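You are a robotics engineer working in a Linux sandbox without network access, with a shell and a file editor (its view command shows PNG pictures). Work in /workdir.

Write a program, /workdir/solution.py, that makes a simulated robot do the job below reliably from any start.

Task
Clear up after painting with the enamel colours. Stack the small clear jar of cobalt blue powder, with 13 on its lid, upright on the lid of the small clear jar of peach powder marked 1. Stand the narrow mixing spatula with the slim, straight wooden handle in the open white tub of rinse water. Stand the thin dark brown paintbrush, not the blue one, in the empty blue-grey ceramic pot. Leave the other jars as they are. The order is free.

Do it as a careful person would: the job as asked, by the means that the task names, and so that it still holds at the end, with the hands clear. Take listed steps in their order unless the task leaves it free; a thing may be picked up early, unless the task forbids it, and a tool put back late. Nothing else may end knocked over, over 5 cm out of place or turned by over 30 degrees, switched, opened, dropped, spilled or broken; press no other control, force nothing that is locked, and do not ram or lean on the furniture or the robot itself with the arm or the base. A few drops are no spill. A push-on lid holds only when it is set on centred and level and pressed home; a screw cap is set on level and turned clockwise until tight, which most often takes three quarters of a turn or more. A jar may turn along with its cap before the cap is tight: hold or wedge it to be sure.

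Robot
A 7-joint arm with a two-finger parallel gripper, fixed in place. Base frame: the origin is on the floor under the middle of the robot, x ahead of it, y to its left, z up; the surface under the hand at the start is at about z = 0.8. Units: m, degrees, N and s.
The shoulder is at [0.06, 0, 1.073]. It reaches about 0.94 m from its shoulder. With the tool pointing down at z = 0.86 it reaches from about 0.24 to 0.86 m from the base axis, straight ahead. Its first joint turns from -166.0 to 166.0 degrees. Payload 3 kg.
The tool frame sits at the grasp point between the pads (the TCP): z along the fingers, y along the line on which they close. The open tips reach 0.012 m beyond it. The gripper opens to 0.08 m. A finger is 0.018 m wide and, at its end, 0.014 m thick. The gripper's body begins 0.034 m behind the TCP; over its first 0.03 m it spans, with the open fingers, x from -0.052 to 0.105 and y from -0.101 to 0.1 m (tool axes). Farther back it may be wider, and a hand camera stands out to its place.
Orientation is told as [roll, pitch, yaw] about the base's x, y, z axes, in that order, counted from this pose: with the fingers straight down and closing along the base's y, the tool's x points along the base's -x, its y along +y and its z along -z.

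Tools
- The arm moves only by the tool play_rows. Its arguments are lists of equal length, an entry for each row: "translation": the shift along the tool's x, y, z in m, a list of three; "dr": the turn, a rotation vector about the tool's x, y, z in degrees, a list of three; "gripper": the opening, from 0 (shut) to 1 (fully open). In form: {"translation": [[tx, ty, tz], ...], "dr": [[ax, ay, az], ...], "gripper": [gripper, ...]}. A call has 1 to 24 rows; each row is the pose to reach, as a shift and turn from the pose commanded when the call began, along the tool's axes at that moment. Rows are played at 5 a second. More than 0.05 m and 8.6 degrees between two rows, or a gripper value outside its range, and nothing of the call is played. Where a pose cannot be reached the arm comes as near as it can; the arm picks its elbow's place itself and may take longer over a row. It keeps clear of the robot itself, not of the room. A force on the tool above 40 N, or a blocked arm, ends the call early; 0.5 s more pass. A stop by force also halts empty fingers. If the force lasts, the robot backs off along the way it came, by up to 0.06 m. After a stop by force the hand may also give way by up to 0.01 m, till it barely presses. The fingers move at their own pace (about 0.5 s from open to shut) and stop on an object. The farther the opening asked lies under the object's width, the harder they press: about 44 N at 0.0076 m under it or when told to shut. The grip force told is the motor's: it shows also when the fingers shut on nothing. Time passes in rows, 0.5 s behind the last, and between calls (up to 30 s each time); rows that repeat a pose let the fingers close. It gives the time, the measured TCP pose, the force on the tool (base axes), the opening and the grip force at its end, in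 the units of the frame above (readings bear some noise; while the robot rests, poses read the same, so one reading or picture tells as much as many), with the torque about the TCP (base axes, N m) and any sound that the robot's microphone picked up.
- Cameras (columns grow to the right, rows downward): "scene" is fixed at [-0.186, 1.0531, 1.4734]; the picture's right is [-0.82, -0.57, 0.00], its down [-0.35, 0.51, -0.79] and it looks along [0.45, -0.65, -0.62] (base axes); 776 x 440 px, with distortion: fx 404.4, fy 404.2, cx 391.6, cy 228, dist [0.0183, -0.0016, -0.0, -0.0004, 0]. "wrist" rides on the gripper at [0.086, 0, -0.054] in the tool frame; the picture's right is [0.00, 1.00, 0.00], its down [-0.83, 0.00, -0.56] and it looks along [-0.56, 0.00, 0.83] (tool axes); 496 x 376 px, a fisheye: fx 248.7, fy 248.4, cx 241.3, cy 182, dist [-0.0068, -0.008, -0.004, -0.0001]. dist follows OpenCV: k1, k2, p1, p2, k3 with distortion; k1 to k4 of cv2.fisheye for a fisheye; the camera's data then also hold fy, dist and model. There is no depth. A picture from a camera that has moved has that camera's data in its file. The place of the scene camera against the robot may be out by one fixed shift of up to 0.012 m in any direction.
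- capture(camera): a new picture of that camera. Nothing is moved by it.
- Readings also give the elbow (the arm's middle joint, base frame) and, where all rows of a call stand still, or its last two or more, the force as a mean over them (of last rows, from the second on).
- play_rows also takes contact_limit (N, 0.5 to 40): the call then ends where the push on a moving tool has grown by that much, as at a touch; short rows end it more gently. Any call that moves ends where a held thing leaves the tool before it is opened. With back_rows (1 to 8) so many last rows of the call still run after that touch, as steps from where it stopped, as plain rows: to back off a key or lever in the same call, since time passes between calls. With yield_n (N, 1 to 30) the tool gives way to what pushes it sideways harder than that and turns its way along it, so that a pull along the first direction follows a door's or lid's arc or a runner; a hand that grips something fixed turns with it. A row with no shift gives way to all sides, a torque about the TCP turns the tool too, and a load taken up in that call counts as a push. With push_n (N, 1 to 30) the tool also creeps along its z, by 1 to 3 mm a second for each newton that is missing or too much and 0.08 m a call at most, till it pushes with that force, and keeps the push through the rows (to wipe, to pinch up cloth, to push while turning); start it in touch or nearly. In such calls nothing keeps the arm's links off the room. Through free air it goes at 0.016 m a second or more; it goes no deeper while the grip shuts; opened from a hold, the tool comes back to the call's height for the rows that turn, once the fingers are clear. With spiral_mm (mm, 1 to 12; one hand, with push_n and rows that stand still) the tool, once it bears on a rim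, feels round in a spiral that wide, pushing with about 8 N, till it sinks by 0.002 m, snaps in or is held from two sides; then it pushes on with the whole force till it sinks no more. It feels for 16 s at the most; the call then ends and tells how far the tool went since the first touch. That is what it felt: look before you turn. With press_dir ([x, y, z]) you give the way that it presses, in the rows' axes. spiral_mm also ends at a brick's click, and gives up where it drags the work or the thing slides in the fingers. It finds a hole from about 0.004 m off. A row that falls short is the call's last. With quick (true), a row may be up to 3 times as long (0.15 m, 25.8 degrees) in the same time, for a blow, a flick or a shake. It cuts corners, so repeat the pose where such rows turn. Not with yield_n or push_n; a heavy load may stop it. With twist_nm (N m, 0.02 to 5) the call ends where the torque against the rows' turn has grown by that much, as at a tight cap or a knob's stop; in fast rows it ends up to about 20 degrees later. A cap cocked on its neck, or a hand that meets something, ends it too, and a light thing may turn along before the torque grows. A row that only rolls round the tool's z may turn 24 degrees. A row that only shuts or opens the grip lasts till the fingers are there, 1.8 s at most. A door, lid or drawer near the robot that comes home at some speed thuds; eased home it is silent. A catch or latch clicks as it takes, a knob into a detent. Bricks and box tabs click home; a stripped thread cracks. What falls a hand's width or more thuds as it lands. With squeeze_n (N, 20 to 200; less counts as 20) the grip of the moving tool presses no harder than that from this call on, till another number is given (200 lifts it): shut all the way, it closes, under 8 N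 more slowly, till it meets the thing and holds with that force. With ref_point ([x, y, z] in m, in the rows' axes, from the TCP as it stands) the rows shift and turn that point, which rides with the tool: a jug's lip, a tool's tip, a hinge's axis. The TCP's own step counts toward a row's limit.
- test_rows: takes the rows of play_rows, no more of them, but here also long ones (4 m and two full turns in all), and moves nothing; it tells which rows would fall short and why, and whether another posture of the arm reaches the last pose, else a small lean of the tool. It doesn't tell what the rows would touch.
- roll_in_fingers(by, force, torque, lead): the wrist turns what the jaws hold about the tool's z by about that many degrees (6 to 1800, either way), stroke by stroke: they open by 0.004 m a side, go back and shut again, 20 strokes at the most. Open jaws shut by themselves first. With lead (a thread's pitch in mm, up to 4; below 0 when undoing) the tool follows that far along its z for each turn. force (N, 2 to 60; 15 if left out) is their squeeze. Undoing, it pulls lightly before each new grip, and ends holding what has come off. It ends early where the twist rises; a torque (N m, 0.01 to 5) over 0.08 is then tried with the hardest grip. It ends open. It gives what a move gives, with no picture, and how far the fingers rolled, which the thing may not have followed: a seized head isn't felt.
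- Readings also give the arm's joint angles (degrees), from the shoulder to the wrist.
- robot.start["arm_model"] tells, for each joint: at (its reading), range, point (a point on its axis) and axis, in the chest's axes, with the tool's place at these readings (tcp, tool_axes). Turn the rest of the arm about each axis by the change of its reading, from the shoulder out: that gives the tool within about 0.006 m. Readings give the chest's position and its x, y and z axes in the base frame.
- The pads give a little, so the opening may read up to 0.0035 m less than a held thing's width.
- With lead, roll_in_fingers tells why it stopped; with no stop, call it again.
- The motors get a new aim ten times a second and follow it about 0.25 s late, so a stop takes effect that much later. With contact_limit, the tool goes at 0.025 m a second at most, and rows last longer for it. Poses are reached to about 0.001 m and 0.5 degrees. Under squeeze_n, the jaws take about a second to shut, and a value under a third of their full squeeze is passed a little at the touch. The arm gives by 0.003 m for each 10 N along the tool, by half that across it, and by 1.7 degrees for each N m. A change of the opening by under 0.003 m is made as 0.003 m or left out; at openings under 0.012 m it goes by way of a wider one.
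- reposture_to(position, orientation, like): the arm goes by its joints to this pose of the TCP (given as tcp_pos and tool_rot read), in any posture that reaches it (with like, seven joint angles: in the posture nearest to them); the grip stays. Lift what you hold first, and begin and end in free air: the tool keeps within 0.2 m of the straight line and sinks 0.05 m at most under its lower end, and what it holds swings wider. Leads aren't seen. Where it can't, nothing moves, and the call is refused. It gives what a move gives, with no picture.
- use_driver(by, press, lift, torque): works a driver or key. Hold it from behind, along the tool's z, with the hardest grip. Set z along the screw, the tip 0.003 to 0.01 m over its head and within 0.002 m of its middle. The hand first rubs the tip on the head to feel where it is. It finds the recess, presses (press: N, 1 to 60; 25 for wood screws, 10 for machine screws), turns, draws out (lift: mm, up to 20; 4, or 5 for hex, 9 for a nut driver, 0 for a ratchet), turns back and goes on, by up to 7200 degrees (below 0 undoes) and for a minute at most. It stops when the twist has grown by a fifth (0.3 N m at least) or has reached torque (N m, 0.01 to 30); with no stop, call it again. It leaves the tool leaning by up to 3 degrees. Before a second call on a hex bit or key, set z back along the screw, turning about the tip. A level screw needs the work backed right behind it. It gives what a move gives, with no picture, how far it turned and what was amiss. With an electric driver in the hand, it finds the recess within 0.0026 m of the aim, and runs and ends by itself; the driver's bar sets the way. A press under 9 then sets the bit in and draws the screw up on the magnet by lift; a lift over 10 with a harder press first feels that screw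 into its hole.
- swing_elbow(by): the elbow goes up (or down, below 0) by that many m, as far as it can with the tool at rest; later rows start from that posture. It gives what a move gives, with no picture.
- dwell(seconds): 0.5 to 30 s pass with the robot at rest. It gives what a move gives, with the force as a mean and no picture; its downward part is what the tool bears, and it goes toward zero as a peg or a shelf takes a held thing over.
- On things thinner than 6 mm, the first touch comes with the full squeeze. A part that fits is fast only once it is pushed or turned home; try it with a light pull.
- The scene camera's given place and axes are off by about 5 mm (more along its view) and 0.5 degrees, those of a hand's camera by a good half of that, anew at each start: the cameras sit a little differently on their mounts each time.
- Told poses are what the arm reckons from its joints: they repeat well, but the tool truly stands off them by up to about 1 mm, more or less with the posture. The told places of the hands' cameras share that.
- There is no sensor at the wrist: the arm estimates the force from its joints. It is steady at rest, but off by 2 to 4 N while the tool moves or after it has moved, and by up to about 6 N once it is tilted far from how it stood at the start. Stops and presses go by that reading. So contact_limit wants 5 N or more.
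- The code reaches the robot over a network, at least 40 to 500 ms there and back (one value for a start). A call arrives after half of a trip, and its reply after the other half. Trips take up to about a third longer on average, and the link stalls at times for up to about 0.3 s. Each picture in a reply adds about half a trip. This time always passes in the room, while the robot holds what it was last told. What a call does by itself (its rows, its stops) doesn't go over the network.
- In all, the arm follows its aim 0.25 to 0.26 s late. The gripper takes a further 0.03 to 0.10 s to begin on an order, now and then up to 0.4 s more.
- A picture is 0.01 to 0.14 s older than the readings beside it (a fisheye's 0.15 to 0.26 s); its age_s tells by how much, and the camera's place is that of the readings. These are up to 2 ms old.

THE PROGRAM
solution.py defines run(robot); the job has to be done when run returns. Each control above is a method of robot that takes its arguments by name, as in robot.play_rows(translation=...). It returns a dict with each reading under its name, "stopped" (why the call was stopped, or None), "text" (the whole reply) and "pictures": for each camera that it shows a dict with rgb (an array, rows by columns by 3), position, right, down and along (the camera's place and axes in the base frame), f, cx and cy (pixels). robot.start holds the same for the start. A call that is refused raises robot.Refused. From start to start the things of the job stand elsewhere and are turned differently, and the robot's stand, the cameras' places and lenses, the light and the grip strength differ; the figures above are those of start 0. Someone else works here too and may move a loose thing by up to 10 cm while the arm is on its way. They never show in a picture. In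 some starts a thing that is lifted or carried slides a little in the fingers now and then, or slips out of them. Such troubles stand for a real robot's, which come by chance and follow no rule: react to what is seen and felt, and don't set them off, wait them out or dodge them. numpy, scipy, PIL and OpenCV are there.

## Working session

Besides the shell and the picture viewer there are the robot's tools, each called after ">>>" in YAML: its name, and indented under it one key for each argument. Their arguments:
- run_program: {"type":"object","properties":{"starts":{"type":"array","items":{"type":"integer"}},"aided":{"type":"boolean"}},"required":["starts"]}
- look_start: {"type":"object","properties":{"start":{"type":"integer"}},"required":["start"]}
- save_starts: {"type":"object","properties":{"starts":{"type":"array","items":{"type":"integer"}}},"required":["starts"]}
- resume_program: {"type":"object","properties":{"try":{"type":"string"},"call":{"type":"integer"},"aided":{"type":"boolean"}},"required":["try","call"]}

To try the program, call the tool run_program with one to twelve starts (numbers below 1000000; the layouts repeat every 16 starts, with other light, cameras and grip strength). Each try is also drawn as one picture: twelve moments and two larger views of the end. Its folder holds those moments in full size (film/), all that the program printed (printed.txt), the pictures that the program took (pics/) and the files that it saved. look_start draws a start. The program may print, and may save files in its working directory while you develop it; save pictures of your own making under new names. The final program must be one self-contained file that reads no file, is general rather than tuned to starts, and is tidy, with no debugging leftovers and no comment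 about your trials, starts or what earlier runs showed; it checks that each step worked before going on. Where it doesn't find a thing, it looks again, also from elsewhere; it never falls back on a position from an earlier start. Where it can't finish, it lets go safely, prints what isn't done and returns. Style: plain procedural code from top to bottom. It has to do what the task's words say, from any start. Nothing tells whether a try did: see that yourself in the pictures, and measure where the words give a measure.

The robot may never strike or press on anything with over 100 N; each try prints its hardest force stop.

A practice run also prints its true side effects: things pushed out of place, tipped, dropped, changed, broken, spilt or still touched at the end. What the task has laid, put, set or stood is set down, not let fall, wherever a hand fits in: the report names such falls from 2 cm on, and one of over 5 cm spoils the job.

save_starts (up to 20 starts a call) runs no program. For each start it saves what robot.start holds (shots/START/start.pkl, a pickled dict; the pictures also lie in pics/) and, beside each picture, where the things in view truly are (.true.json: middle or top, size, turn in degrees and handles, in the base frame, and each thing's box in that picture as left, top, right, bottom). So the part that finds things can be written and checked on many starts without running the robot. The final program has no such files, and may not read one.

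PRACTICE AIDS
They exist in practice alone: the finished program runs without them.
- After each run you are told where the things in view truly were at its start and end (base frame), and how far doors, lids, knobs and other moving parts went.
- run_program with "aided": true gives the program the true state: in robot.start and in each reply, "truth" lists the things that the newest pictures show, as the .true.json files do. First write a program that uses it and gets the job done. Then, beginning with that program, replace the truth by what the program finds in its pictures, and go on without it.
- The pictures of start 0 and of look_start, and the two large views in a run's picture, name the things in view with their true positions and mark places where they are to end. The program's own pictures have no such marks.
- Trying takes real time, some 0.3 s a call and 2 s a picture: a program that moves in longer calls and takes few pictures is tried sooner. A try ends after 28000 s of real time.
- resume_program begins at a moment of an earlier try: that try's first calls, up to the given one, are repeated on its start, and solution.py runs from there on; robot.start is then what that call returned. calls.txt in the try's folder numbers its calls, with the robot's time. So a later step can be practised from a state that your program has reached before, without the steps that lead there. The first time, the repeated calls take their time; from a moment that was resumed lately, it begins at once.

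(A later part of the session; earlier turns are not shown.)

```bash
cd /workdir; sed -n 660,1000p dev/main.py
```

```text
        pose = make_pose(at_height(point + (left - right) / 2 * heading(hand_yaw + 90), TABLE + 0.015), hand_yaw, tilt)
        cost = (0.2 * rank + abs(skew) / 8 + 1.5 * (tilt > 15) + 200 * np.maximum(FINGER + 0.007 - free, 0).sum()
                + 1000 * max(0.010 - clearance(job, pose), 0) + 100 * (not reachable(at_height(pose, TABLE + 0.065))))
        plans.append((cost, pose, 2 * half + left + right))
    return min(plans, key=lambda plan: plan[0])[1:]


def holds_stick(job, kind):
    return 0.002 < job.gap < kind.width + 0.003


def take_stick(job, kind):
    """Takes the stick near its upper end. Gives how it is held, or None if it is not."""
    pose, _ = plan_stick_grip(job, kind, job.close_views[-1])
    if not (travel(job, within_reach(at_height(pose, CRUISE))) and look_again(job, kind)):
        return None
    above = look(job)
    pose, _ = plan_stick_grip(job, kind, above)
    move(job, within_reach(at_height(pose, CRUISE)), 0.05)
    if not (move(job, pose[:3] + 0.04 * UP, pace=0.005, contact_limit=10) and look_again(job, kind)):
        return None
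    pose, opening = plan_stick_grip(job, kind, above)
    if clearance_on_way(job, at_height(pose, job.pose[2])) < 0.003:
        return None
    move(job, at_height(pose, job.pose[2]), opening, pace=0.01)
    if move(job, pose[:3] + 0.004 * UP, pace=0.002, contact_limit=8):
        move(job, pose[:3] - 0.003 * UP, pace=0.0007, contact_limit=6)
    if job.pose[2] > pose[2] + 0.0025:
        job.blocked[kind.name] += 1
        if job.blocked[kind.name] < 4 or job.pose[2] > pose[2] + 0.03:
            return None
    move(job, job.pose[:3] + 0.0005 * UP)
    shut(job, 200)
    if not holds_stick(job, kind):
        move(job, job.pose, opening)
        return None
    job.origin = job.pose
    hold = np.array([job.pose[4], apart(job.places[kind.name][3:], job.pose[:3] + job.axes @ PINCH)])
    move(job, job.pose[:3] + 0.025 * UP, pace=0.008)
    move(job, within_reach(at_height(job.pose, CRUISE + 0.04)), pace=0.02)
    return hold if holds_stick(job, kind) else None


def sight_holder(job, kind, yaw):
    """With the stick in hand, makes sure of where its holder stands now."""
    for side in (1, -1):
        top = job.places[kind.holder.name]
        beside = top - 0.04 * heading(yaw) + side * 0.065 * heading(yaw + 90)
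        move(job, within_reach(make_pose(at_height(beside, 1.0), yaw, 0)), pace=0.025)
        if not holds_stick(job, kind):
            return False
        if look_again(job, kind.holder):
            return True
    return locate(job, kind.holder) is not None and holds_stick(job, kind)


def stick_pose(hold, point, yaw, back):
    """The pose that holds a stick leaning a little away from the hand, with its end so far short of a point."""
    slant, reach = hold
    tilt = max(slant - 75, -65)
    end = PINCH + reach * heading(slant)[[0, 2, 1]]
    return make_pose(point - back * heading(yaw) - axes_of(yaw, tilt) @ end, yaw, tilt)


def insert_stick(job, kind, hold, turn):
    """Turns the stick nearly upright and lowers it into its holder. Tells whether its end rests on the bottom."""
    holder = kind.holder
    yaw = azimuth(job.places[holder.name]) + turn
    if not sight_holder(job, kind, yaw):
        return False
    top = job.places[holder.name]

    # The stick may have turned or slid in the fingers, so the aim is corrected until a new look changes it no more.
    holds = np.array(list(itertools.product(range(5, 76), hold[1] + np.linspace(-0.012, 0.012, 17))))
    for _ in range(3):
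        if not (move(job, stick_pose(hold, top + 0.035 * UP, yaw, 0.005), pace=0.02) and holds_stick(job, kind)):
            return False
        earlier, hold = hold, fit_held_stick(kind, look(job), holds)[0]
        if abs(hold[0] - earlier[0]) < 4:
            break
    over = stick_pose(hold, top + 0.02 * UP, yaw, 0.005)
    dipped = stick_pose(hold, top - 0.03 * UP, yaw, 0.008)
    bottom = stick_pose(hold, at_height(top, holder.floor), yaw, 0.012)
    if move(job, over, pace=0.01) and move(job, dipped, pace=0.004, contact_limit=6):
        seen = dips_into(kind, look(job), top, hold)
        job.unseen[kind.name] += not seen
        if seen or job.unseen[kind.name] > 6:
            if move(job, bottom[:3] + 0.012 * UP, pace=0.004, contact_limit=6):
                move(job, bottom[:3] - 0.012 * UP, pace=0.0015, contact_limit=6)
            if abs(job.pose[2] - bottom[2]) < 0.018 and holds_stick(job, kind):
                return True
    move(job, at_height(job.pose, over[2] + 0.025), pace=0.01)
    return False


def lay_back(job, opening):
    """Sets what is held down where it was taken from."""
    if job.pose[2] > CRUISE:
        move(job, within_reach(at_height(job.origin, CRUISE + 0.03)), pace=0.02)
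    else:
        move(job, at_height(job.origin, job.pose[2]), pace=0.01, contact_limit=8)
    move(job, job.origin[:3] + 0.006 * UP, pace=0.004, contact_limit=8)
    move(job, job.origin[:3] - 0.002 * UP, pace=0.0007, contact_limit=6)
    move(job, job.pose, opening)


def stand_stick(job, kind):
    """One try at standing a stick in its holder. Tells whether its things were found."""
    if locate(job, kind.holder) is None or locate(job, kind) is None:
        return False
    hold = take_stick(job, kind)
    if hold is None:
        return True
    for turn in (60, 80, 45):
        inserted = insert_stick(job, kind, hold, turn)
        if inserted:
            move(job, at_height(job.pose, max(job.pose[2] + 0.001, kind.holder.top + 0.017)), pace=0.005)
            move(job, job.pose, kind.width + 0.016)
            move(job, job.pose[:3] - 0.05 * job.axes[:, 2] + 0.02 * UP, pace=0.02)
        if inserted or not holds_stick(job, kind):
            # Until a look tells, the stick may stand in the holder or have slipped out near here.
            top = job.places[kind.holder.name]
            job.tall[kind.name] = (at_height(top, kind.holder.floor + 0.95 * kind.length), 0.45 * kind.length)
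            job.places[kind.name] = np.tile(at_height(job.point, kind.height), 2)
            move(job, within_reach(np.r_[at_height(job.pose[:3], HIGH), job.pose[3], -20]))
            return True
    lay_back(job, kind.width + 0.005)
    return True


def stick_stands(job, kind):
    if kind.name not in job.tall:
        return False
    top = job.places[kind.holder.name]
    views = [look_at(job, top, 0.26, turn) for turn in (-30, 30, 0)]
    if np.median([standing_evidence(kind, view, top) for view in views], 0).max() > 0.25:
        return True
    del job.tall[kind.name]
    return False


# ---------------------------------------------------------------- stacking the jars

def plan_jar_grip(job, lid, base):
    """Chooses the yaw and offset that leave most room for the fingers and the hand, with the base in view."""
    others = np.reshape(neighbours(job.close_views, lid), (-1, 3))
    plans = []
    for yaw, shift in itertools.product(range(0, 360, 2), np.linspace(-0.003, 0.003, 5)):
        pose = make_pose(lid - 0.0045 * UP + shift * heading(yaw), yaw, 0)
        along, across = np.abs((others - shift * heading(yaw)) @ np.transpose([heading(yaw), heading(yaw + 90)])).T
        room = np.hypot(np.maximum(along - 0.009, 0), np.maximum(np.abs(across - 0.031) - FINGER / 2, 0)) - JAR_RADIUS
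        cost = (-1000 * room.min(initial=0.008) + 300 * abs(shift) + 1000 * max(0.012 - clearance(job, pose), 0)
                + 0.5 * (heading(yaw) @ (base - lid) > 0) + 0.001 * abs(pose[3] - azimuth(pose) - 45))
        plans.append((cost, pose))
    return min(plans, key=lambda plan: plan[0])[1]


def holds_jar(job):
    return abs(job.gap - 2 * JAR_RADIUS) < 0.006


def take_jar(job, lid, base):
    """Takes jar 13 and lifts it just over the lids. Gives its foot in the tool's axes, or None if it is not held."""
    pose = plan_jar_grip(job, lid, base)
    pose[3] += (0, 6, -6)[job.blocked[COBALT.name] % 3]
    if not (travel(job, at_height(pose, 0.915)) and move(job, job.pose, 0.06)
            and move(job, pose[:3] + 0.04 * UP, pace=0.005, contact_limit=10) and look_again(job, COBALT)):
        return None
    move(job, job.pose, 0.048)
    if not move(job, pose, pace=0.002, contact_limit=6):
        job.blocked[COBALT.name] += 1
        return None
    shut(job, 25)
    if not holds_jar(job):
        move(job, job.pose, 0.048)
        return None
    job.origin = job.pose
    held = job.pose_axes.T @ (lid - JAR_HEIGHT * UP - job.pose[:3]) * [1, 0, 1]
    move(job, job.pose[:3] + 0.028 * UP, pace=0.006)
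    return held if holds_jar(job) else None


def carry_jar(job, pose):
    """Carries the jar to a pose just over the lids, or higher where the hand has to pass something tall."""
    if clearance_on_way(job, pose) < min(0.01, clearance(job, pose) - 0.001):
        move(job, at_height(job.pose, 0.865), pace=0.008)
        move(job, at_height(pose, 0.865), pace=0.012)
    return move(job, pose, pace=0.005, contact_limit=8) and holds_jar(job)


def sight_base(job):
    """With jar 13 in hand, makes sure of where jar 1 stands now."""
    if look_again(job, PEACH):
        return True
    base = job.places[PEACH.name]
    away = bearing(job.pose[:3] - base)
    poses = [make_pose(at_height(base + 0.07 * heading(yaw), z), yaw, 0)
             for z in (job.pose[2], 0.865) for yaw in away + np.r_[0, 30, -30, 60, -60]]
    return carry_jar(job, max(poses, key=lambda pose: min(clearance(job, pose), 0.012))) and look_again(job, PEACH)


def set_jar_down(job, held):
    """Sets the jar down on jar 1. Tells whether it came to rest at the height of that lid."""
    base = job.places[PEACH.name]
    poses = [make_pose(base - axes_of(yaw, 0) @ held, yaw, 0) for yaw in job.pose[3] + np.arange(-180, 180, 5)]
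    pose = max(poses, key=lambda pose: min(clearance(job, pose), 0.02) - 2e-5 * abs(pose[3] - job.pose[3]))
    over = at_height(pose, pose[2] + 0.008)
    if carry_jar(job, over) and not move(job, pose[:3] - 0.008 * UP, pace=0.001, contact_limit=6):
        return holds_jar(job)
    move(job, at_height(job.pose, over[2] + 0.005), pace=0.005)
    return False


def stack_jar(job, kind):
    """One try at stacking jar 13 on jar 1. Tells whether both were found."""
    covered = kind.name in job.tall and apart(job.places[kind.name], job.places[PEACH.name]) < JAR_RADIUS
    job.tall.pop(kind.name, None)
    if not covered and locate(job, PEACH) is None:
        return False
    lid = locate(job, kind)
    if lid is None:
        return False
    held = take_jar(job, lid, job.places[PEACH.name])
    if held is None:
        return True
    if sight_base(job) and set_jar_down(job, held):
        move(job, job.pose, 0.044)
        move(job, job.pose[:3] - 0.002 * UP, pace=0.001, contact_limit=6)
        move(job, job.pose, 0.054)
        move(job, job.pose[:3] + 0.03 * UP, pace=0.006)
        job.places[kind.name] = job.places[PEACH.name] + JAR_HEIGHT * UP
        job.tall[kind.name] = (job.places[kind.name], JAR_RADIUS)
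    elif holds_jar(job):
        lay_back(job, 0.048)
    return True


def jar_is_stacked(job, kind):
    if kind.name not in job.tall:
        return False
    lid = locate(job, kind)
    return lid is not None and np.linalg.norm(lid - JAR_HEIGHT * UP - job.places[PEACH.name]) < 0.005


# ---------------------------------------------------------------- the job

def work_at(job, kind, work, is_done):
    """Tries a step until a look shows that it holds."""
    for _ in range(8):
        if is_done(job, kind):
            return True
        found = work(job, kind)
        rise(job, CRUISE)
        move(job, job.pose, OPEN)
        if not found:
            return False
    return is_done(job, kind)


def run(robot):
    job = SimpleNamespace(robot=robot, pose=np.zeros(5), opening=OPEN, places={}, tall={},
                          blocked=Counter(), unseen=Counter())
    take_reading(job, robot.start)

    # The fixed camera is aimed at the work, which tells where to begin the search.
    scene = robot.start['pictures']['scene']
    watched = scene['position'] + scene['along'] * (TABLE - scene['position'][2]) / scene['along'][2]
    job.aim = np.clip(azimuth(watched), -45, 45)
    shots = survey(job, 60, [(0.60, 1.10, 0), (0.47, 1.12, 20)])
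    job.mount, job.cast = camera_mount(shots), colour_cast(shots)
    job.views = [view_of(job, shot) for shot in shots]
    locate(job, POT)

    # The brush comes last, as it stands tallest. The second round checks that each step still holds.
    steps = [('stand the spatula in the tub of rinse water', SPATULA, stand_stick, stick_stands),
             ('stack jar 13 on jar 1', COBALT, stack_jar, jar_is_stacked),
             ('stand the brush in the pot', BRUSH, stand_stick, stick_stands)]
    for _ in range(2):
        left = [words for words, *step in steps if not work_at(job, *step)]
    rise(job, HIGH + 0.05)
    print('Not done: ' + '; '.join(left) + '.' if left else 'All three steps are done and checked.')
```

```bash
cd /workdir; ls runs/015_start74 | head; cat dev/logwrap.py | head -120; cat dev/logwrap2.py; cat dev/s2.sh; cat dev/held.py
```

```text
calls.txt
film
film.png
log.pkl
log.txt
pics
printed.txt
solution.py


# ---------------- development wrapper ----------------
import builtins, pickle, inspect, traceback, time
_T={}; _LOG=[]; _S={}
_KEY=('cobalt blue powder jar','peach powder jar','mixing spatula','rinse water tub','fine brush','brush pot')
def dbg(*a):
    with open('log.txt','a') as f: builtins.print(*a,file=f)
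def print(*a):
    builtins.print(*a); dbg('PRINT',*a)
def _where():
    return '/'.join(f'{f.function}:{f.lineno}' for f in reversed(inspect.stack(0)[2:12]) if f.function not in('run','_run','<module>','call','_where','<lambda>','_run_code','_run_module_as_main','move','g','work_at','<listcomp>','look','snapshot'))
def _note(r,tag):
    s=_S['r']; held=s['finger_gap']<0.042 and s['grasp_force']>10
    for t in r.get('truth') or []:
        n=t['name']
        if n=='jar lid' or 'paper' in n: continue
        R=Rotation.from_euler('xyz',s['tool_rot'],degrees=True).as_matrix()@np.diag([-1,1,-1.]); loc=R.T@(np.array(t['centre'])-s['tcp_pos'])
        if held and n in _KEY[::2] and np.linalg.norm(loc)<0.08:
            dbg('      held',n,np.round(loc*1000,1),'yaw',t.get('yaw'),'tilt',t.get('tilt'),t['foot_top_z'])
        elif n in _T and np.linalg.norm(np.subtract(t['centre'],_T[n]['centre']))>0.0025:
            dbg('      MOVED',n,_T[n]['centre'],_T[n].get('yaw'),'->',t['centre'],t.get('yaw'),t.get('tilt'))
        _T[n]=t
class _Proxy:
    def __init__(s,robot): s._r=robot; s.start=robot.start; s.Refused=robot.Refused; _S['r']=robot.start; _note(robot.start,'start')
    def __getattr__(s,name):
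        def call(**kw):
            tag=_where()
            try: r=getattr(s._r,name)(**kw)
            except s.Refused as e: dbg('REFUSED',name,tag,e); raise
            if 'tcp_pos' in r:
                _S['r']=r
                dbg(f"{r['clock']:6.1f} {name[:5]} {tag[-70:]} p{np.round(r['tcp_pos'],4)} r{np.round(r['tool_rot'],0)} g{r['finger_gap']:.4f}/{r['grasp_force']:.0f} f{np.round(r['force'],0)} q{np.round(r['joint angles'],0)}".replace('. ',' ').replace('  ',' '))
                x=[l for l in r['text'].split('\n') if any(w in l for w in('stopped','reach','sound','heard','short','left'))]
                if r['stopped'] or x: dbg('   !!',r['stopped'],x)
            _note(r,tag)
            if name=='capture':
                dbg(f'   pic {len(_LOG)} {tag[-70:]}')
                _LOG.append(dict(tag=tag,cam=kw['camera'],pic=r['pictures'][kw['camera']],truth=r.get('truth'),known=dict(_T),state={k:v for k,v in _S['r'].items() if k not in('pictures','truth')}))
            return r
        return call
_run=run
def run(robot):
    t0=time.process_time()
    try: _run(_Proxy(robot))
    except Exception: builtins.print(traceback.format_exc()); dbg(traceback.format_exc())
    finally:
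        pickle.dump(_LOG,open('log.pkl','wb'))
        for n in _KEY: dbg('END',_T.get(n))
        dbg('cpu',time.process_time()-t0)

def _truth_place(kind):
    t=_T.get(kind.name)
    if t is None: return None
    c=np.array(t['centre'])
    if kind.sort=='stick':
        y=t.get('yaw',0)+(180 if kind is BRUSH else 0); return np.r_[c,c+heading(y)*kind.length/2]
    return at_height(c,t['foot_top_z'][1]+(0.002 if kind.sort=='jar' else 0))
def _wrap_find(f):
    def g(kind,view,guess):
        p=f(kind,view,guess); t=_truth_place(kind)
        dbg('      FIND',kind.name,None if p is None else np.round(p,4),'err',None if p is None or t is None else np.round((p-t)*1000,1))
        if _LOG: _LOG[-1].setdefault('finds',[]).append((kind.name,guess,p))
        return p
    return g
for _k in FIND: FIND[_k]=_wrap_find(FIND[_k])
def _trace(name):
    f=globals()[name]
    def g(*a,**k):
        r=f(*a,**k); dbg('    >>',name,[x.name for x in a if hasattr(x,'name')],np.round(r,4) if isinstance(r,np.ndarray) else r); return r
    globals()[name]=g
for _n in ('plan_stick_grip','plan_jar_grip','neighbours','take_stick','insert_stick','sight_holder','stick_stands','take_jar','sight_base','set_jar_down','jar_is_stacked','look_again','locate','lay_back'): _trace(_n)
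_ss=search_stick
def search_stick(kind,view,centre,half):
    r=_ss(kind,view,centre,half); dbg('      score %.2f'%r[0],np.round(r[1],3),r[2]); return r
_rm=ring_map
def ring_map(view,centre,radius,half,step):
    r=_rm(view,centre,radius,half,step)
    if half<0.2: dbg('      ring %.3f %.2f'%(half,r[0].max()))
    return r
_fh=fit_held_stick
def fit_held_stick(kind,view,holds):
    r=_fh(kind,view,holds)
    if len(holds)>1:
        t=_T.get(kind.name); e=None
        if t:
            hand=np.degrees(np.arctan2(view['tool_axes'][2,0],-view['tool_axes'][2,2])); th=t['tilt']+hand
            c=view['tool_axes'].T@(np.array(t['centre'])-view['tool_at']); tip=c+kind.length/2*heading(th)[[0,2,1]]
            e=(round(th),np.round((PINCH+r[0][1]*heading(r[0][0])[[0,2,1]]-tip)*1000))
        dbg('      HOLD',kind.name,np.round(r[0],4),'true/err',e,'q %.2f'%r[1].mean())
    return r
_di=dips_into
def dips_into(kind,view,top,hold):
    ahead = heading(bearing(view['tool_axes'][:, 1]) - 90)
    rims = (top + np.outer([1, -1], kind.holder.lip * ahead) - view['at']) @ view['tool_axes']
    far, near = np.arctan2(rims[:, 0], rims[:, 2])
    shown = _fh(kind, view, hold[None])[1]
    v=[(round(part.filled(0).sum() / (part.count() + 3),2),part.count()) for part in (shown[(FAN > far + 0.025) & (FAN < near - 0.025)], shown[FAN > near + 0.025])]
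    r=_di(kind,view,top,hold); dbg('      DIP',kind.name,[(float(a),int(b)) for a,b in v],r); return r
python3 dev/summ.py "$@" | python3 -c "
import sys,re
for l in sys.stdin:
    l=l.rstrip()
    m=re.search(r'HOLD.*array\(\[(.*?)\]',l)
    if m:
        e=[float(x) for x in m.group(1).split(',')]; th=int(re.search(r'err \((\d+)',l).group(1))
        if max(map(abs,e))<8 and th<24: continue
    m=re.search(r'DIP.*\[\((.*?), \d+\), \((.*?), \d+\)\] True',l)
    if m and float(m.group(1))>0.6 and float(m.group(2))<0.52: continue
    if 'All three' in l or 'look_again' in l: continue
    m=re.match(r\"\s+t (\S+) .*scores \[(.*?)\] ring (.*?\]) (.*)\",l)
    if m: l='   t %s minscore %s %s %s'%(m.group(1),min(map(float,m.group(2).split(','))),m.group(3),list(eval(m.group(4)).values()))
    print(re.sub(r'array|mixing |fine | powder jar|true/err|and_stick:\d*/','',l)[:150])
"
from ev2 import *
ims=[];lab=[]
for run in sys.argv[1:]:
    L=pickle.load(open(f'{run}/log.pkl','rb'))
    for i,e in enumerate(L):
        if 'insert_stick' in e['tag']: ims.append(e['pic']['rgb']); lab.append(f'{run[-6:]} {i}')
sheet(ims[:12],4,labels=lab)
```

```bash
cd /workdir; awk '{print substr($0,1,260)}' runs/015_start74/log.txt | grep -n "" | sed -n '/ 30[0-9]\./,$p' | head -150
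```

```text
277: 302.1 play_ stand_stick:770/take_stick:679 p[0.1572 0.7746 0.8552] r[ 0 15 -10.] g0.0489/0 f[-1 -2 0.] q[77 59 5 59 12 63 84.]
278:   pic 42 stand_stick:770/take_stick:679/look_again:636
279:      score 0.97 [0.15  0.777 0.803] 162
280:      FIND fine brush [0.1059 0.7923 0.803  0.0192 0.82   0.803 ] err [ 0.9 -0.7  0.   0.7 -1.1  0. ]
281:    >> look_again ['fine brush'] True
282:    >> plan_stick_grip ['fine brush'] (array([ 0.15826403,  0.77561107,  0.815     , -9.71134671, 15.        ]), np.float64(0.019091898363452615))
283: 304.6 play_ stand_stick:770/take_stick:684 p[0.1581 0.776 0.8547] r[ 0 15 -10.] g0.0209/0 f[-1 -1 -1.] q[77 60 5 58 12 63 84.]
284: 309.2 play_ stand_stick:770/take_stick:685 p[0.1583 0.7758 0.8192] r[ 0 15 -10.] g0.0209/0 f[-1 -0 -1.] q[77 63 5 57 12 61 83.]
285: 312.2 play_ stand_stick:770/take_stick:686 p[0.1584 0.7756 0.8142] r[ 0 15 -10.] g0.0182/1 f[-2 -2 2.] q[77 64 5 56 12 61 83.]
286: 313.3 play_ stand_stick:770/take_stick:691 p[0.1584 0.7756 0.8142] r[ 0 15 -10.] g0.0182/1 f[-2 -2 2.] q[77 64 5 56 12 61 83.]
287: 314.5 play_ stand_stick:770/take_stick:692/shut:516 p[0.1587 0.776 0.8144] r[ 0 15 -10.] g0.0038/36 f[-1 -1 3.] q[77 64 5 56 12 61 83.]
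288:      held fine brush [51.8 -0.5 24.7] yaw -9.0 tilt 18 [0.797, 0.811]
289: 315.6 play_ stand_stick:770/take_stick:692/shut:517 p[0.1587 0.776 0.8144] r[ 0 15 -10.] g0.0038/36 f[-1 -1 3.] q[77 64 5 56 12 61 83.]
290:      held fine brush [51.8 -0.5 24.7] yaw -9.0 tilt 18 [0.797, 0.811]
291: 316.6 play_ stand_stick:770/take_stick:692/shut:518 p[0.1587 0.776 0.8144] r[ 0 15 -10.] g0.0038/36 f[-1 -1 3.] q[77 64 5 56 12 61 83.]
292:      held fine brush [51.8 -0.5 24.7] yaw -9.0 tilt 18 [0.797, 0.811]
293: 318.2 play_ stand_stick:770/take_stick:698 p[0.1583 0.7751 0.8374] r[ 0 15 -10.] g0.0038/35 f[-1 0 -2.] q[77 61 5 58 12 62 83.]
294:      held fine brush [51.4 -0.5 24.5] yaw -9.0 tilt 18 [0.82, 0.834]
295: 320.7 play_ stand_stick:770/take_stick:699 p[0.1568 0.7659 0.9798] r[ 0 15 -10.] g0.0038/36 f[-1 0 -2.] q[76 49 6 59 11 73 86.]
296:      held fine brush [52.1 -0.4 24.1] yaw -9.0 tilt 18 [0.963, 0.976]
297:    >> take_stick ['fine brush'] [15.      0.1513]
298: 326.1 play_ stand_stick:774/insert_stick:728/sight_holder:708 p[0.0866 0.5904 1.0004] r[ 0  0 147.] g0.0038/36 f[0 0 0.] q[ 62 13 26 114 -7 55 -55.]
299:      held fine brush [51.8  0.4 24.6] yaw 147.0 tilt 22 [0.951, 1.0]
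300:      held fine brush [51.8  0.4 24.6] yaw 147.0 tilt 22 [0.951, 1.0]
301:   pic 43 stand_stick:774/insert_stick:728/sight_holder:711/look_again:636
302:      ring 0.130 0.93
303:      FIND brush pot [0.0875 0.6675 0.885 ] err [0.5 0.5 0. ]
304:    >> look_again ['brush pot'] True
305:    >> sight_holder ['fine brush'] True
306: 328.9 play_ stand_stick:774/insert_stick:735 p[0.0682 0.6784 1.0637] r[ 0 -60 148.] g0.0038/36 f[-2 -3 -2.] q[ 44  21  40 109  63  47 -111.]
307:      held fine brush [51.4 -0.  24.5] yaw 148.0 tilt 74 [0.919, 1.095]
308:      held fine brush [51.4 -0.  24.5] yaw 148.0 tilt 74 [0.919, 1.095]
309:   pic 44 stand_stick:774/insert_stick:737
310:      HOLD fine brush [12.      0.1498] true/err (14, array([-1.,  0., -6.])) q 0.84
311: 330.7 play_ stand_stick:774/insert_stick:743 p[0.0684 0.6783 1.0462] r[ 0 -63 147.] g0.0038/36 f[-1 -2 -0.] q[ 43  23  40 109  66  47 -115.]
312:      held fine brush [51.9  0.1 24.2] yaw 148.0 tilt 77 [0.9, 1.078]
313: 334.2 play_ stand_stick:774/insert_stick:743 p[0.0709 0.6765 0.9967] r[ 0 -63 147.] g0.0038/36 f[-1 -2 -0.] q[ 44  28  40 110  67  44 -121.]
314:      held fine brush [51.9 -0.4 25.2] yaw 148.0 tilt 77 [0.85, 1.029]
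315:      held fine brush [51.9 -0.4 25.2] yaw 148.0 tilt 77 [0.85, 1.029]
316:   pic 45 stand_stick:774/insert_stick:744
317:      DIP fine brush [(0.34, 4), (0.0, 0)] False
318: 336.9 play_ stand_stick:774/insert_stick:751 p[0.0709 0.6764 1.0715] r[ 0 -63 147.] g0.0038/36 f[-1 -2 -1.] q[ 42  21  41 109  65  49 -113.]
319:      held fine brush [51.7 -0.4 25.2] yaw 148.0 tilt 77 [0.925, 1.104]
320:    >> insert_stick ['fine brush'] False
321: 339.7 play_ stand_stick:774/insert_stick:728/sight_holder:708 p[0.1122 0.5945 1.0006] r[ 0  0 168.] g0.0038/36 f[-0 -0 1.] q[ 60 14 26 113 -7 55 -78.]
322:      held fine brush [51.9 -0.7 24.6] yaw 168.0 tilt 23 [0.951, 1.001]
323:      held fine brush [51.9 -0.7 24.6] yaw 168.0 tilt 23 [0.951, 1.001]
324:   pic 46 stand_stick:774/insert_stick:728/sight_holder:711/look_again:636
325:      ring 0.130 0.90
326:      FIND brush pot [0.0875 0.6665 0.885 ] err [ 0.5 -0.5  0. ]
327:    >> look_again ['brush pot'] True
328:    >> sight_holder ['fine brush'] True
329: 342.5 play_ stand_stick:774/insert_stick:735 p[0.065 0.6713 1.0643] r[ -1 -60 168.] g0.0038/35 f[-2 -2 -2.] q[ 44  29  39  98  47  66 -112.]
330:      held fine brush [51.7 -0.2 24.9] yaw 169.0 tilt 75 [0.919, 1.096]
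331:      held fine brush [51.7 -0.2 24.9] yaw 169.0 tilt 75 [0.919, 1.096]
332:   pic 47 stand_stick:774/insert_stick:737
333:      HOLD fine brush [14.      0.1498] true/err (15, array([-2.,  0., -3.])) q 0.86
334: 344.4 play_ stand_stick:774/insert_stick:743 p[0.066 0.6705 1.0468] r[ 0 -61 168.] g0.0038/36 f[-2 -2 0.] q[ 44  31  39  98  47  65 -113.]
335:      held fine brush [51.5 -0.4 24.2] yaw 168.0 tilt 75 [0.901, 1.079]
336: 347.8 play_ stand_stick:774/insert_stick:743 p[0.069 0.6705 0.9973] r[ 0 -61 168.] g0.0038/36 f[-2 -2 -0.] q[ 44  35  38  99  46  62 -117.]
337:      held fine brush [52.  -0.4 24.5] yaw 168.0 tilt 75 [0.851, 1.029]
338:      held fine brush [52.  -0.4 24.5] yaw 168.0 tilt 75 [0.851, 1.029]
339:   pic 48 stand_stick:774/insert_stick:744
340:      ring 0.008 0.22
341:      DIP fine brush [(0.56, 8), (0.0, 0)] False
342: 349.7 play_ stand_stick:774/insert_stick:751 p[0.0686 0.6703 1.0421] r[ 0 -61 168.] g0.0000/27 f[-2 -1 -2.] q[ 43  32  40  98  47  65 -113.]
343:   !! stopped in row 5: the held thing left the tool; the commanded pose is now the measured one ['stopped in row 5: the held thing left the tool; the commanded pose is now the measured one']
344:      MOVED fine brush [0.073, 0.67, 0.94] 168.0 -> [-0.03, 0.695, 0.807] 159.0 127
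345:    >> insert_stick ['fine brush'] False
346: 351.7 play_ stand_stick:784 p[0.0688 0.6705 1.0501] r[ -0 -20 168.] g0.0000/27 f[-1 -0 -1.] q[ 60 23 29 96 10 61 -86.]
347:      MOVED fine brush [-0.03, 0.695, 0.807] 159.0 -> [-0.03, 0.694, 0.803] 159.0 117
348: 353.1 play_ p[0.0688 0.6705 1.0501] r[ -0 -20 168.] g0.0800/0 f[-1 -0 -1.] q[ 60 23 29 96 10 61 -86.]
349: 356.7 repos stick_stands:794/look_at:568/travel:539 p[0.0869 0.6649 1.0558] r[-0 20 58.] g0.0800/0 f[-1 0 -0.] q[78 36 10 67 4 94 29.]
350: 357.7 play_ stick_stands:794/look_at:568/travel:543 p[0.0868 0.6649 1.0559] r[-0 20 58.] g0.0800/0 f[-1 0 -0.] q[78 36 10 67 4 94 29.]
351:   pic 49 stick_stands:794/look_at:569
352: 360.5 play_ stick_stands:794/look_at:568/travel:532 p[0.0882 0.6648 1.0568] r[ 0 20 118.] g0.0800/0 f[0 1 1.] q[ 80 36 16 67 -17 96 -22.]
353:   pic 50 stick_stands:794/look_at:569
354: 362.6 play_ stick_stands:794/look_at:568/travel:532 p[0.0875 0.6648 1.0565] r[ 0 20 88.] g0.0800/0 f[-0 1 0.] q[ 79 39 14 62 -7 100  4.]
355:   pic 51 stick_stands:794/look_at:569
356:    >> stick_stands ['fine brush'] False
357: 364.7 play_ stand_stick:768/locate:622/close_in:593/look_at:568/travel:532 p[0.0948 0.6775 0.9984] r[ 0 20 58.] g0.0800/0 f[-1 0 -1.] q[77 41 11 68 2 90 29.]
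358:   pic 52 stand_stick:768/locate:622/close_in:593/look_at:569
359:      ring 0.130 0.89
360:      FIND brush pot [0.0865 0.6665 0.885 ] err [-0.5 -0.5  0. ]
361: 367.6 play_ stand_stick:768/locate:622/close_in:593/look_at:568/travel:532 p[0.0802 0.6778 0.9987] r[ 0 20 118.] g0.0800/0 f[0 1 0.] q[ 80 41 17 68 -18 91 -21.]
362:   pic 53 stand_stick:768/locate:622/close_in:593/look_at:569
363:      ring 0.130 0.90
364:      FIND brush pot [0.0875 0.6665 0.885 ] err [ 0.5 -0.5  0. ]
365:    >> locate ['brush pot'] [0.087  0.6665 0.885 ]
366: 370.4 play_ stand_stick:768/locate:622/close_in:593/look_at:568/travel:532 p[0.0707 0.6728 0.9553] r[ 0 20 59.] g0.0800/0 f[-1 1 1.] q[77 41 13 74 1 83 29.]
367:   pic 54 stand_stick:768/locate:622/close_in:593/look_at:569
368:      score 0.94 [-0.078  0.712  0.803] 338
369:      FIND fine brush [-0.0309  0.694   0.803   0.0537  0.6604  0.803 ] err [-0.9 -0.   0.  -1.3 -1.   0. ]
370: 374.2 play_ stand_stick:768/locate:622/close_in:593/look_at:568/travel:532 p[-0.0332 0.6966 0.9551] r[ 0 20 128.] g0.0800/0 f[0 2 0.] q[ 89 50 19 59 -22 92 -20.]
371:   pic 55 stand_stick:768/locate:622/close_in:593/look_at:569
372:      score 0.90 [-0.078  0.713  0.803] 338
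373:      FIND fine brush [-0.03    0.6938  0.803   0.0547  0.6606  0.803 ] err [-0.  -0.2  0.  -0.3 -0.8  0. ]
374:    >> locate ['fine brush'] [-0.0305  0.6939  0.803   0.0542  0.6605  0.803 ]
375:    >> plan_stick_grip ['fine brush'] (array([-6.30076091e-02,  7.06755064e-01,  8.15000000e-01,  1.58467300e+02,
376:        1.50000000e+01]), np.float64(0.016))
377: 376.9 play_ stand_stick:770/take_stick:674/travel:532 p[-0.0633 0.7066 0.9403] r[ -0 15 158.] g0.0800/0 f[0 1 1.] q[ 87 46 24 71 -30 77 -43.]
378:   pic 56 stand_stick:770/take_stick:674/look_again:636
379:      score 0.89 [-0.079  0.714  0.803] 338
380:      FIND fine brush [-0.03    0.6941  0.803   0.0549  0.6611  0.803 ] err [ 0.   0.1  0.  -0.1 -0.2  0. ]
381:    >> look_again ['fine brush'] True
382:   pic 57 stand_stick:770/take_stick:676
383:    >> plan_stick_grip ['fine brush'] (array([-6.25756274e-02,  7.06771384e-01,  8.15000000e-01,  1.58767727e+02,
384:        1.50000000e+01]), np.float64(0.016))
385: 378.9 play_ stand_stick:770/take_stick:678 p[-0.0628 0.7066 0.9401] r[ -0 15 159.] g0.0501/0 f[0 2 1.] q[ 87 46 24 71 -30 77 -44.]
386: 383.1 play_ stand_stick:770/take_stick:679 p[-0.0624 0.7066 0.855 ] r[ -0 15 159.] g0.0501/0 f[0 1 1.] q[ 88 52 22 73 -32 69 -41.]
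387:   pic 58 stand_stick:770/take_stick:679/look_again:636
388:      score 0.93 [-0.079  0.712  0.803] 338
389:      FIND fine brush [-0.0311  0.6944  0.803   0.0535  0.6609  0.803 ] err [-1.1  0.4  0.  -1.4 -0.5  0. ]
390:    >> look_again ['fine brush'] True
391:    >> plan_stick_grip ['fine brush'] (array([-6.36449292e-02,  7.07227611e-01,  8.15000000e-01,  1.58415436e+02,
392:        1.50000000e+01]), np.float64(0.016))
393: 385.2 play_ stand_stick:770/take_stick:684 p[-0.0631 0.7073 0.8551] r[ -0 15 158.] g0.0160/0 f[-0 1 1.] q[ 88 52 22 72 -32 70 -41.]
394: 389.9 play_ stand_stick:770/take_stick:685 p[-0.0639 0.7069 0.8192] r[ -0 15 158.] g0.0160/0 f[-1 1 2.] q[ 88 56 21 72 -33 67 -40.]
395: 392.9 play_ stand_stick:770/take_stick:686 p[-0.0641 0.7073 0.8142] r[ 0 15 158.] g0.0163/1 f[-0 -2 5.] q[ 88 56 21 72 -33 67 -40.]
396: 393.9 play_ stand_stick:770/take_stick:691 p[-0.0641 0.7073 0.8142] r[ 0 15 158.] g0.0163/0 f[-0 -2 5.] q[ 88 56 21 72 -33 67 -40.]
397: 395.1 play_ stand_stick:770/take_stick:692/shut:516 p[-0.0645 0.7076 0.8142] r[ -0 15 158.] g0.0049/36 f[-1 -1 5.] q[ 88 56 21 72 -33 67 -40.]
398:      held fine brush [33.   0.  20.3] yaw 159.0 tilt 117 [0.798, 0.808]
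399: 396.2 play_ stand_stick:770/take_stick:692/shut:517 p[-0.0645 0.7076 0.8142] r[ -0 15 158.] g0.0049/36 f[-1 -1 5.] q[ 88 56 21 72 -33 67 -40.]
400:      held fine brush [33.   0.  20.3] yaw 159.0 tilt 117 [0.798, 0.808]
401: 397.2 play_ stand_stick:770/take_stick:692/shut:518 p[-0.0645 0.7076 0.8142] r[ -0 15 158.] g0.0049/36 f[-1 -1 5.] q[ 88 56 21 72 -33 67 -40.]
402:      held fine brush [33.   0.  20.3] yaw 159.0 tilt 117 [0.798, 0.808]
403: 398.8 play_ stand_stick:770/take_stick:698 p[-0.0636 0.7077 0.8371] r[ 0 15 158.] g0.0049/36 f[-1 -0 -0.] q[ 88 54 22 72 -32 68 -40.]
404:      held fine brush [33.1  0.  20.3] yaw 159.0 tilt 117 [0.821, 0.831]
405: 401.2 play_ stand_stick:770/take_stick:699 p[-0.0633 0.7072 0.9805] r[ 0 15 158.] g0.0049/36 f[-0 2 1.] q[ 87 44 25 68 -29 82 -44.]
406:      held fine brush [32.6 -0.4 20.6] yaw 159.0 tilt 117 [0.964, 0.974]
407:    >> take_stick ['fine brush'] [15.      0.1314]
408: 403.7 play_ stand_stick:774/insert_stick:728/sight_holder:708 p[0.0868 0.5902 0.9997] r[ 0  0 148.] g0.0049/36 f[0 1 1.] q[ 60 13 29 114 -8 54 -55.]
409:      held fine brush [32.2  0.  20.7] yaw 148.0 tilt 116 [0.951, 1.008]
410:      held fine brush [32.2  0.  20.7] yaw 148.0 tilt 116 [0.951, 1.008]
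411:   pic 59 stand_stick:774/insert_stick:728/sight_holder:711/look_again:636
412:      ring 0.130 0.91
413:      FIND brush pot [0.088  0.6665 0.885 ] err [ 1.  -0.5  0. ]
414:    >> look_again ['brush pot'] True
415:    >> sight_holder ['fine brush'] True
416: 406.6 play_ stand_stick:774/insert_stick:735 p[0.0734 0.6758 1.0453] r[ -0 -60 148.] g0.0049/36 f[-3 -2 -0.] q[ 39  24  46 110  60  44 -112.]
417:      held fine brush [32.2 -0.2 20.8] yaw 150.0 tilt 96 [0.918, 1.096]
418:      held fine brush [32.2 -0.2 20.8] yaw 150.0 tilt 96 [0.918, 1.096]
419:   pic 60 stand_stick:774/insert_stick:737
420:      HOLD fine brush [13.      0.1314] true/err (36, array([ 14.,   0., -36.])) q 0.88
421: 408.5 play_ stand_stick:774/insert_stick:743 p[0.0722 0.6758 1.0289] r[ 0 -62 148.] g0.0049/36 f[-1 -2 -0.] q[ 38  27  46 110  62  44 -115.]
422:      held fine brush [32.3  0.1 20. ] yaw 150.0 tilt 95 [0.901, 1.081]
423: 411.9 play_ stand_stick:774/insert_stick:743 p[0.0753 0.6743 0.9793] r[ 0 -62 148.] g0.0049/36 f[-3 -2 -1.] q[ 39  32  46 110  62  41 -120.]
424:      held fine brush [32.5 -0.3 20.5] yaw 149.0 tilt 95 [0.851, 1.031]
425:      held fine brush [32.5 -0.3 20.5] yaw 150.0 tilt 95 [0.851, 1.031]
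426:   pic 61 stand_stick:774/insert_stick:744
```

```bash
cd /workdir/dev; python3 held.py ../runs/015_start74; ls view ../view 2>/dev/null | head
```

```text
../view:
a.png
b.png
c.png
sc0.png
sc1.png
sc2.png
sc3.pngTraceback (most recent call last):
  File "/workdir/dev/held.py", line 7, in <module>
    sheet(ims[:12],4,labels=lab)
    ~~~~~^^^^^^^^^^^^^^^^^^^^^^^
  File "/workdir/dev/ev2.py", line 27, in sheet
    M.save(out)
    ~~~~~~^^^^^
    fp = builtins.open(filename, "w+b")
FileNotFoundError: [Errno 2] No such file or directory: 'view/a.png'
```

```bash
cd /workdir; cat dev/ev2.py; sed -n 1,60p dev/summ.py
```

```text
import sys; sys.path.insert(0,'dev')
import pickle, glob, time, numpy as np
from PIL import Image, ImageDraw
import main
from main import *
KINDS={k.name:k for k in (TUB,POT,COBALT,PEACH,SPATULA,BRUSH)}
def shot_of(e):
    s=e['state']; return dict(e['pic'],tool_at=np.array(s['tcp_pos']),tool_axes=Rotation.from_euler('xyz',s['tool_rot'],degrees=True).as_matrix()@TOOL_DOWN,gap=s['finger_gap'])
def load(run):
    L=pickle.load(open(f'{run}/log.pkl','rb')); n=next(i for i,e in enumerate(L) if 'survey' not in e['tag'])
    shots=[shot_of(e) for e in L[:n]]; job=SimpleNamespace(mount=camera_mount(shots),cast=colour_cast(shots))
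    for i,e in enumerate(L): e['i']=i; e['v']=view_of(job,shot_of(e))
    return L
def truth(e,kind):
    t=e['known'].get(kind.name)
    if t is None: return None
    c=np.array(t['centre'])
    if kind.sort=='stick':
        y=t.get('yaw',0)+(180 if kind is BRUSH else 0); return np.r_[c,c+heading(y)*kind.length/2]
    return at_height(c,t['foot_top_z'][1]+(0.002 if kind.sort=='jar' else 0))
def sheet(ims,cols,out='view/a.png',labels=None):
    ims=[Image.fromarray(np.clip(np.nan_to_num(i),0,255).astype(np.uint8)) for i in ims]
    w=max(i.width for i in ims); h=max(i.height for i in ims); M=Image.new('RGB',(w*cols,h*((len(ims)+cols-1)//cols)))
    for k,i in enumerate(ims):
        if labels: ImageDraw.Draw(i).text((2,2),labels[k],fill=(255,255,0))
        M.paste(i,((k%cols)*w,(k//cols)*h))
    M.save(out)
import sys,re,numpy as np
V='-v' in sys.argv
for f in [a for a in sys.argv[1:] if a!='-v']:
    print('==',f); last=None; prev=''; sc=[]; errs={}; ring=[]
    for l in open(f+'/log.txt'):
        l=l.rstrip()
        m=re.match(r'\s+held (.*?) \[(.*?)\]',l)
        if re.match(r'\s*\d+\.\d (play|repos)',l): prev=l
        at='@'+' '.join(prev.split()[:1])+' '+' '.join(prev.split()[2:3])[-30:]
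        if m:
            v=np.array(m.group(2).split(),float)
            if last is None or last[0]!=m.group(1): last=(m.group(1),v); V and print('  ',l.strip()[:75],at)
            elif np.linalg.norm(v-last[1])>3: print('   slide',m.group(1),np.round(v-last[1],1),at); last=(m.group(1),v)
        elif '!!' in l and 'changed by as much' in l: pass
        elif 'MOVED' in l and re.search(r'0\.8(5\d|8[23]|29|3)\]',l): pass
        elif l.strip().startswith('score'): s=float(l.split()[1])
        elif l.strip().startswith('ring 0.008'): ring.append(l.split()[-1])
        elif 'FIND' in l:
            n=l.split('FIND')[1].split()[0]; 
            if n in('mixing','fine'): sc.append(s)
            if l.endswith('None'): print('  ',l.strip(),s if n in('mixing','fine') else '',at)
            else:
                e=np.array(l.split('err')[1].strip(' []').split(),float); errs[n]=max(errs.get(n,0),round(float(np.linalg.norm(e[:2])),1))
        elif '>>' in l and l.endswith(('False','None')) and not any(w in l for w in('stick_stands','jar_is_stacked')): print('  ',l.strip(),at)
        elif any(w in l for w in ('!!','MOVED','REFUSED','Trace','Error','PRINT','HOLD','DIP')): print('  ',l.strip()[:150],at); last=None
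    print('   t',prev.split()[0],l,'scores',sc,'ring',ring,errs)
```

```bash
cd /workdir; python3 dev/held.py runs/015_start74
```

```text
(no output)
```

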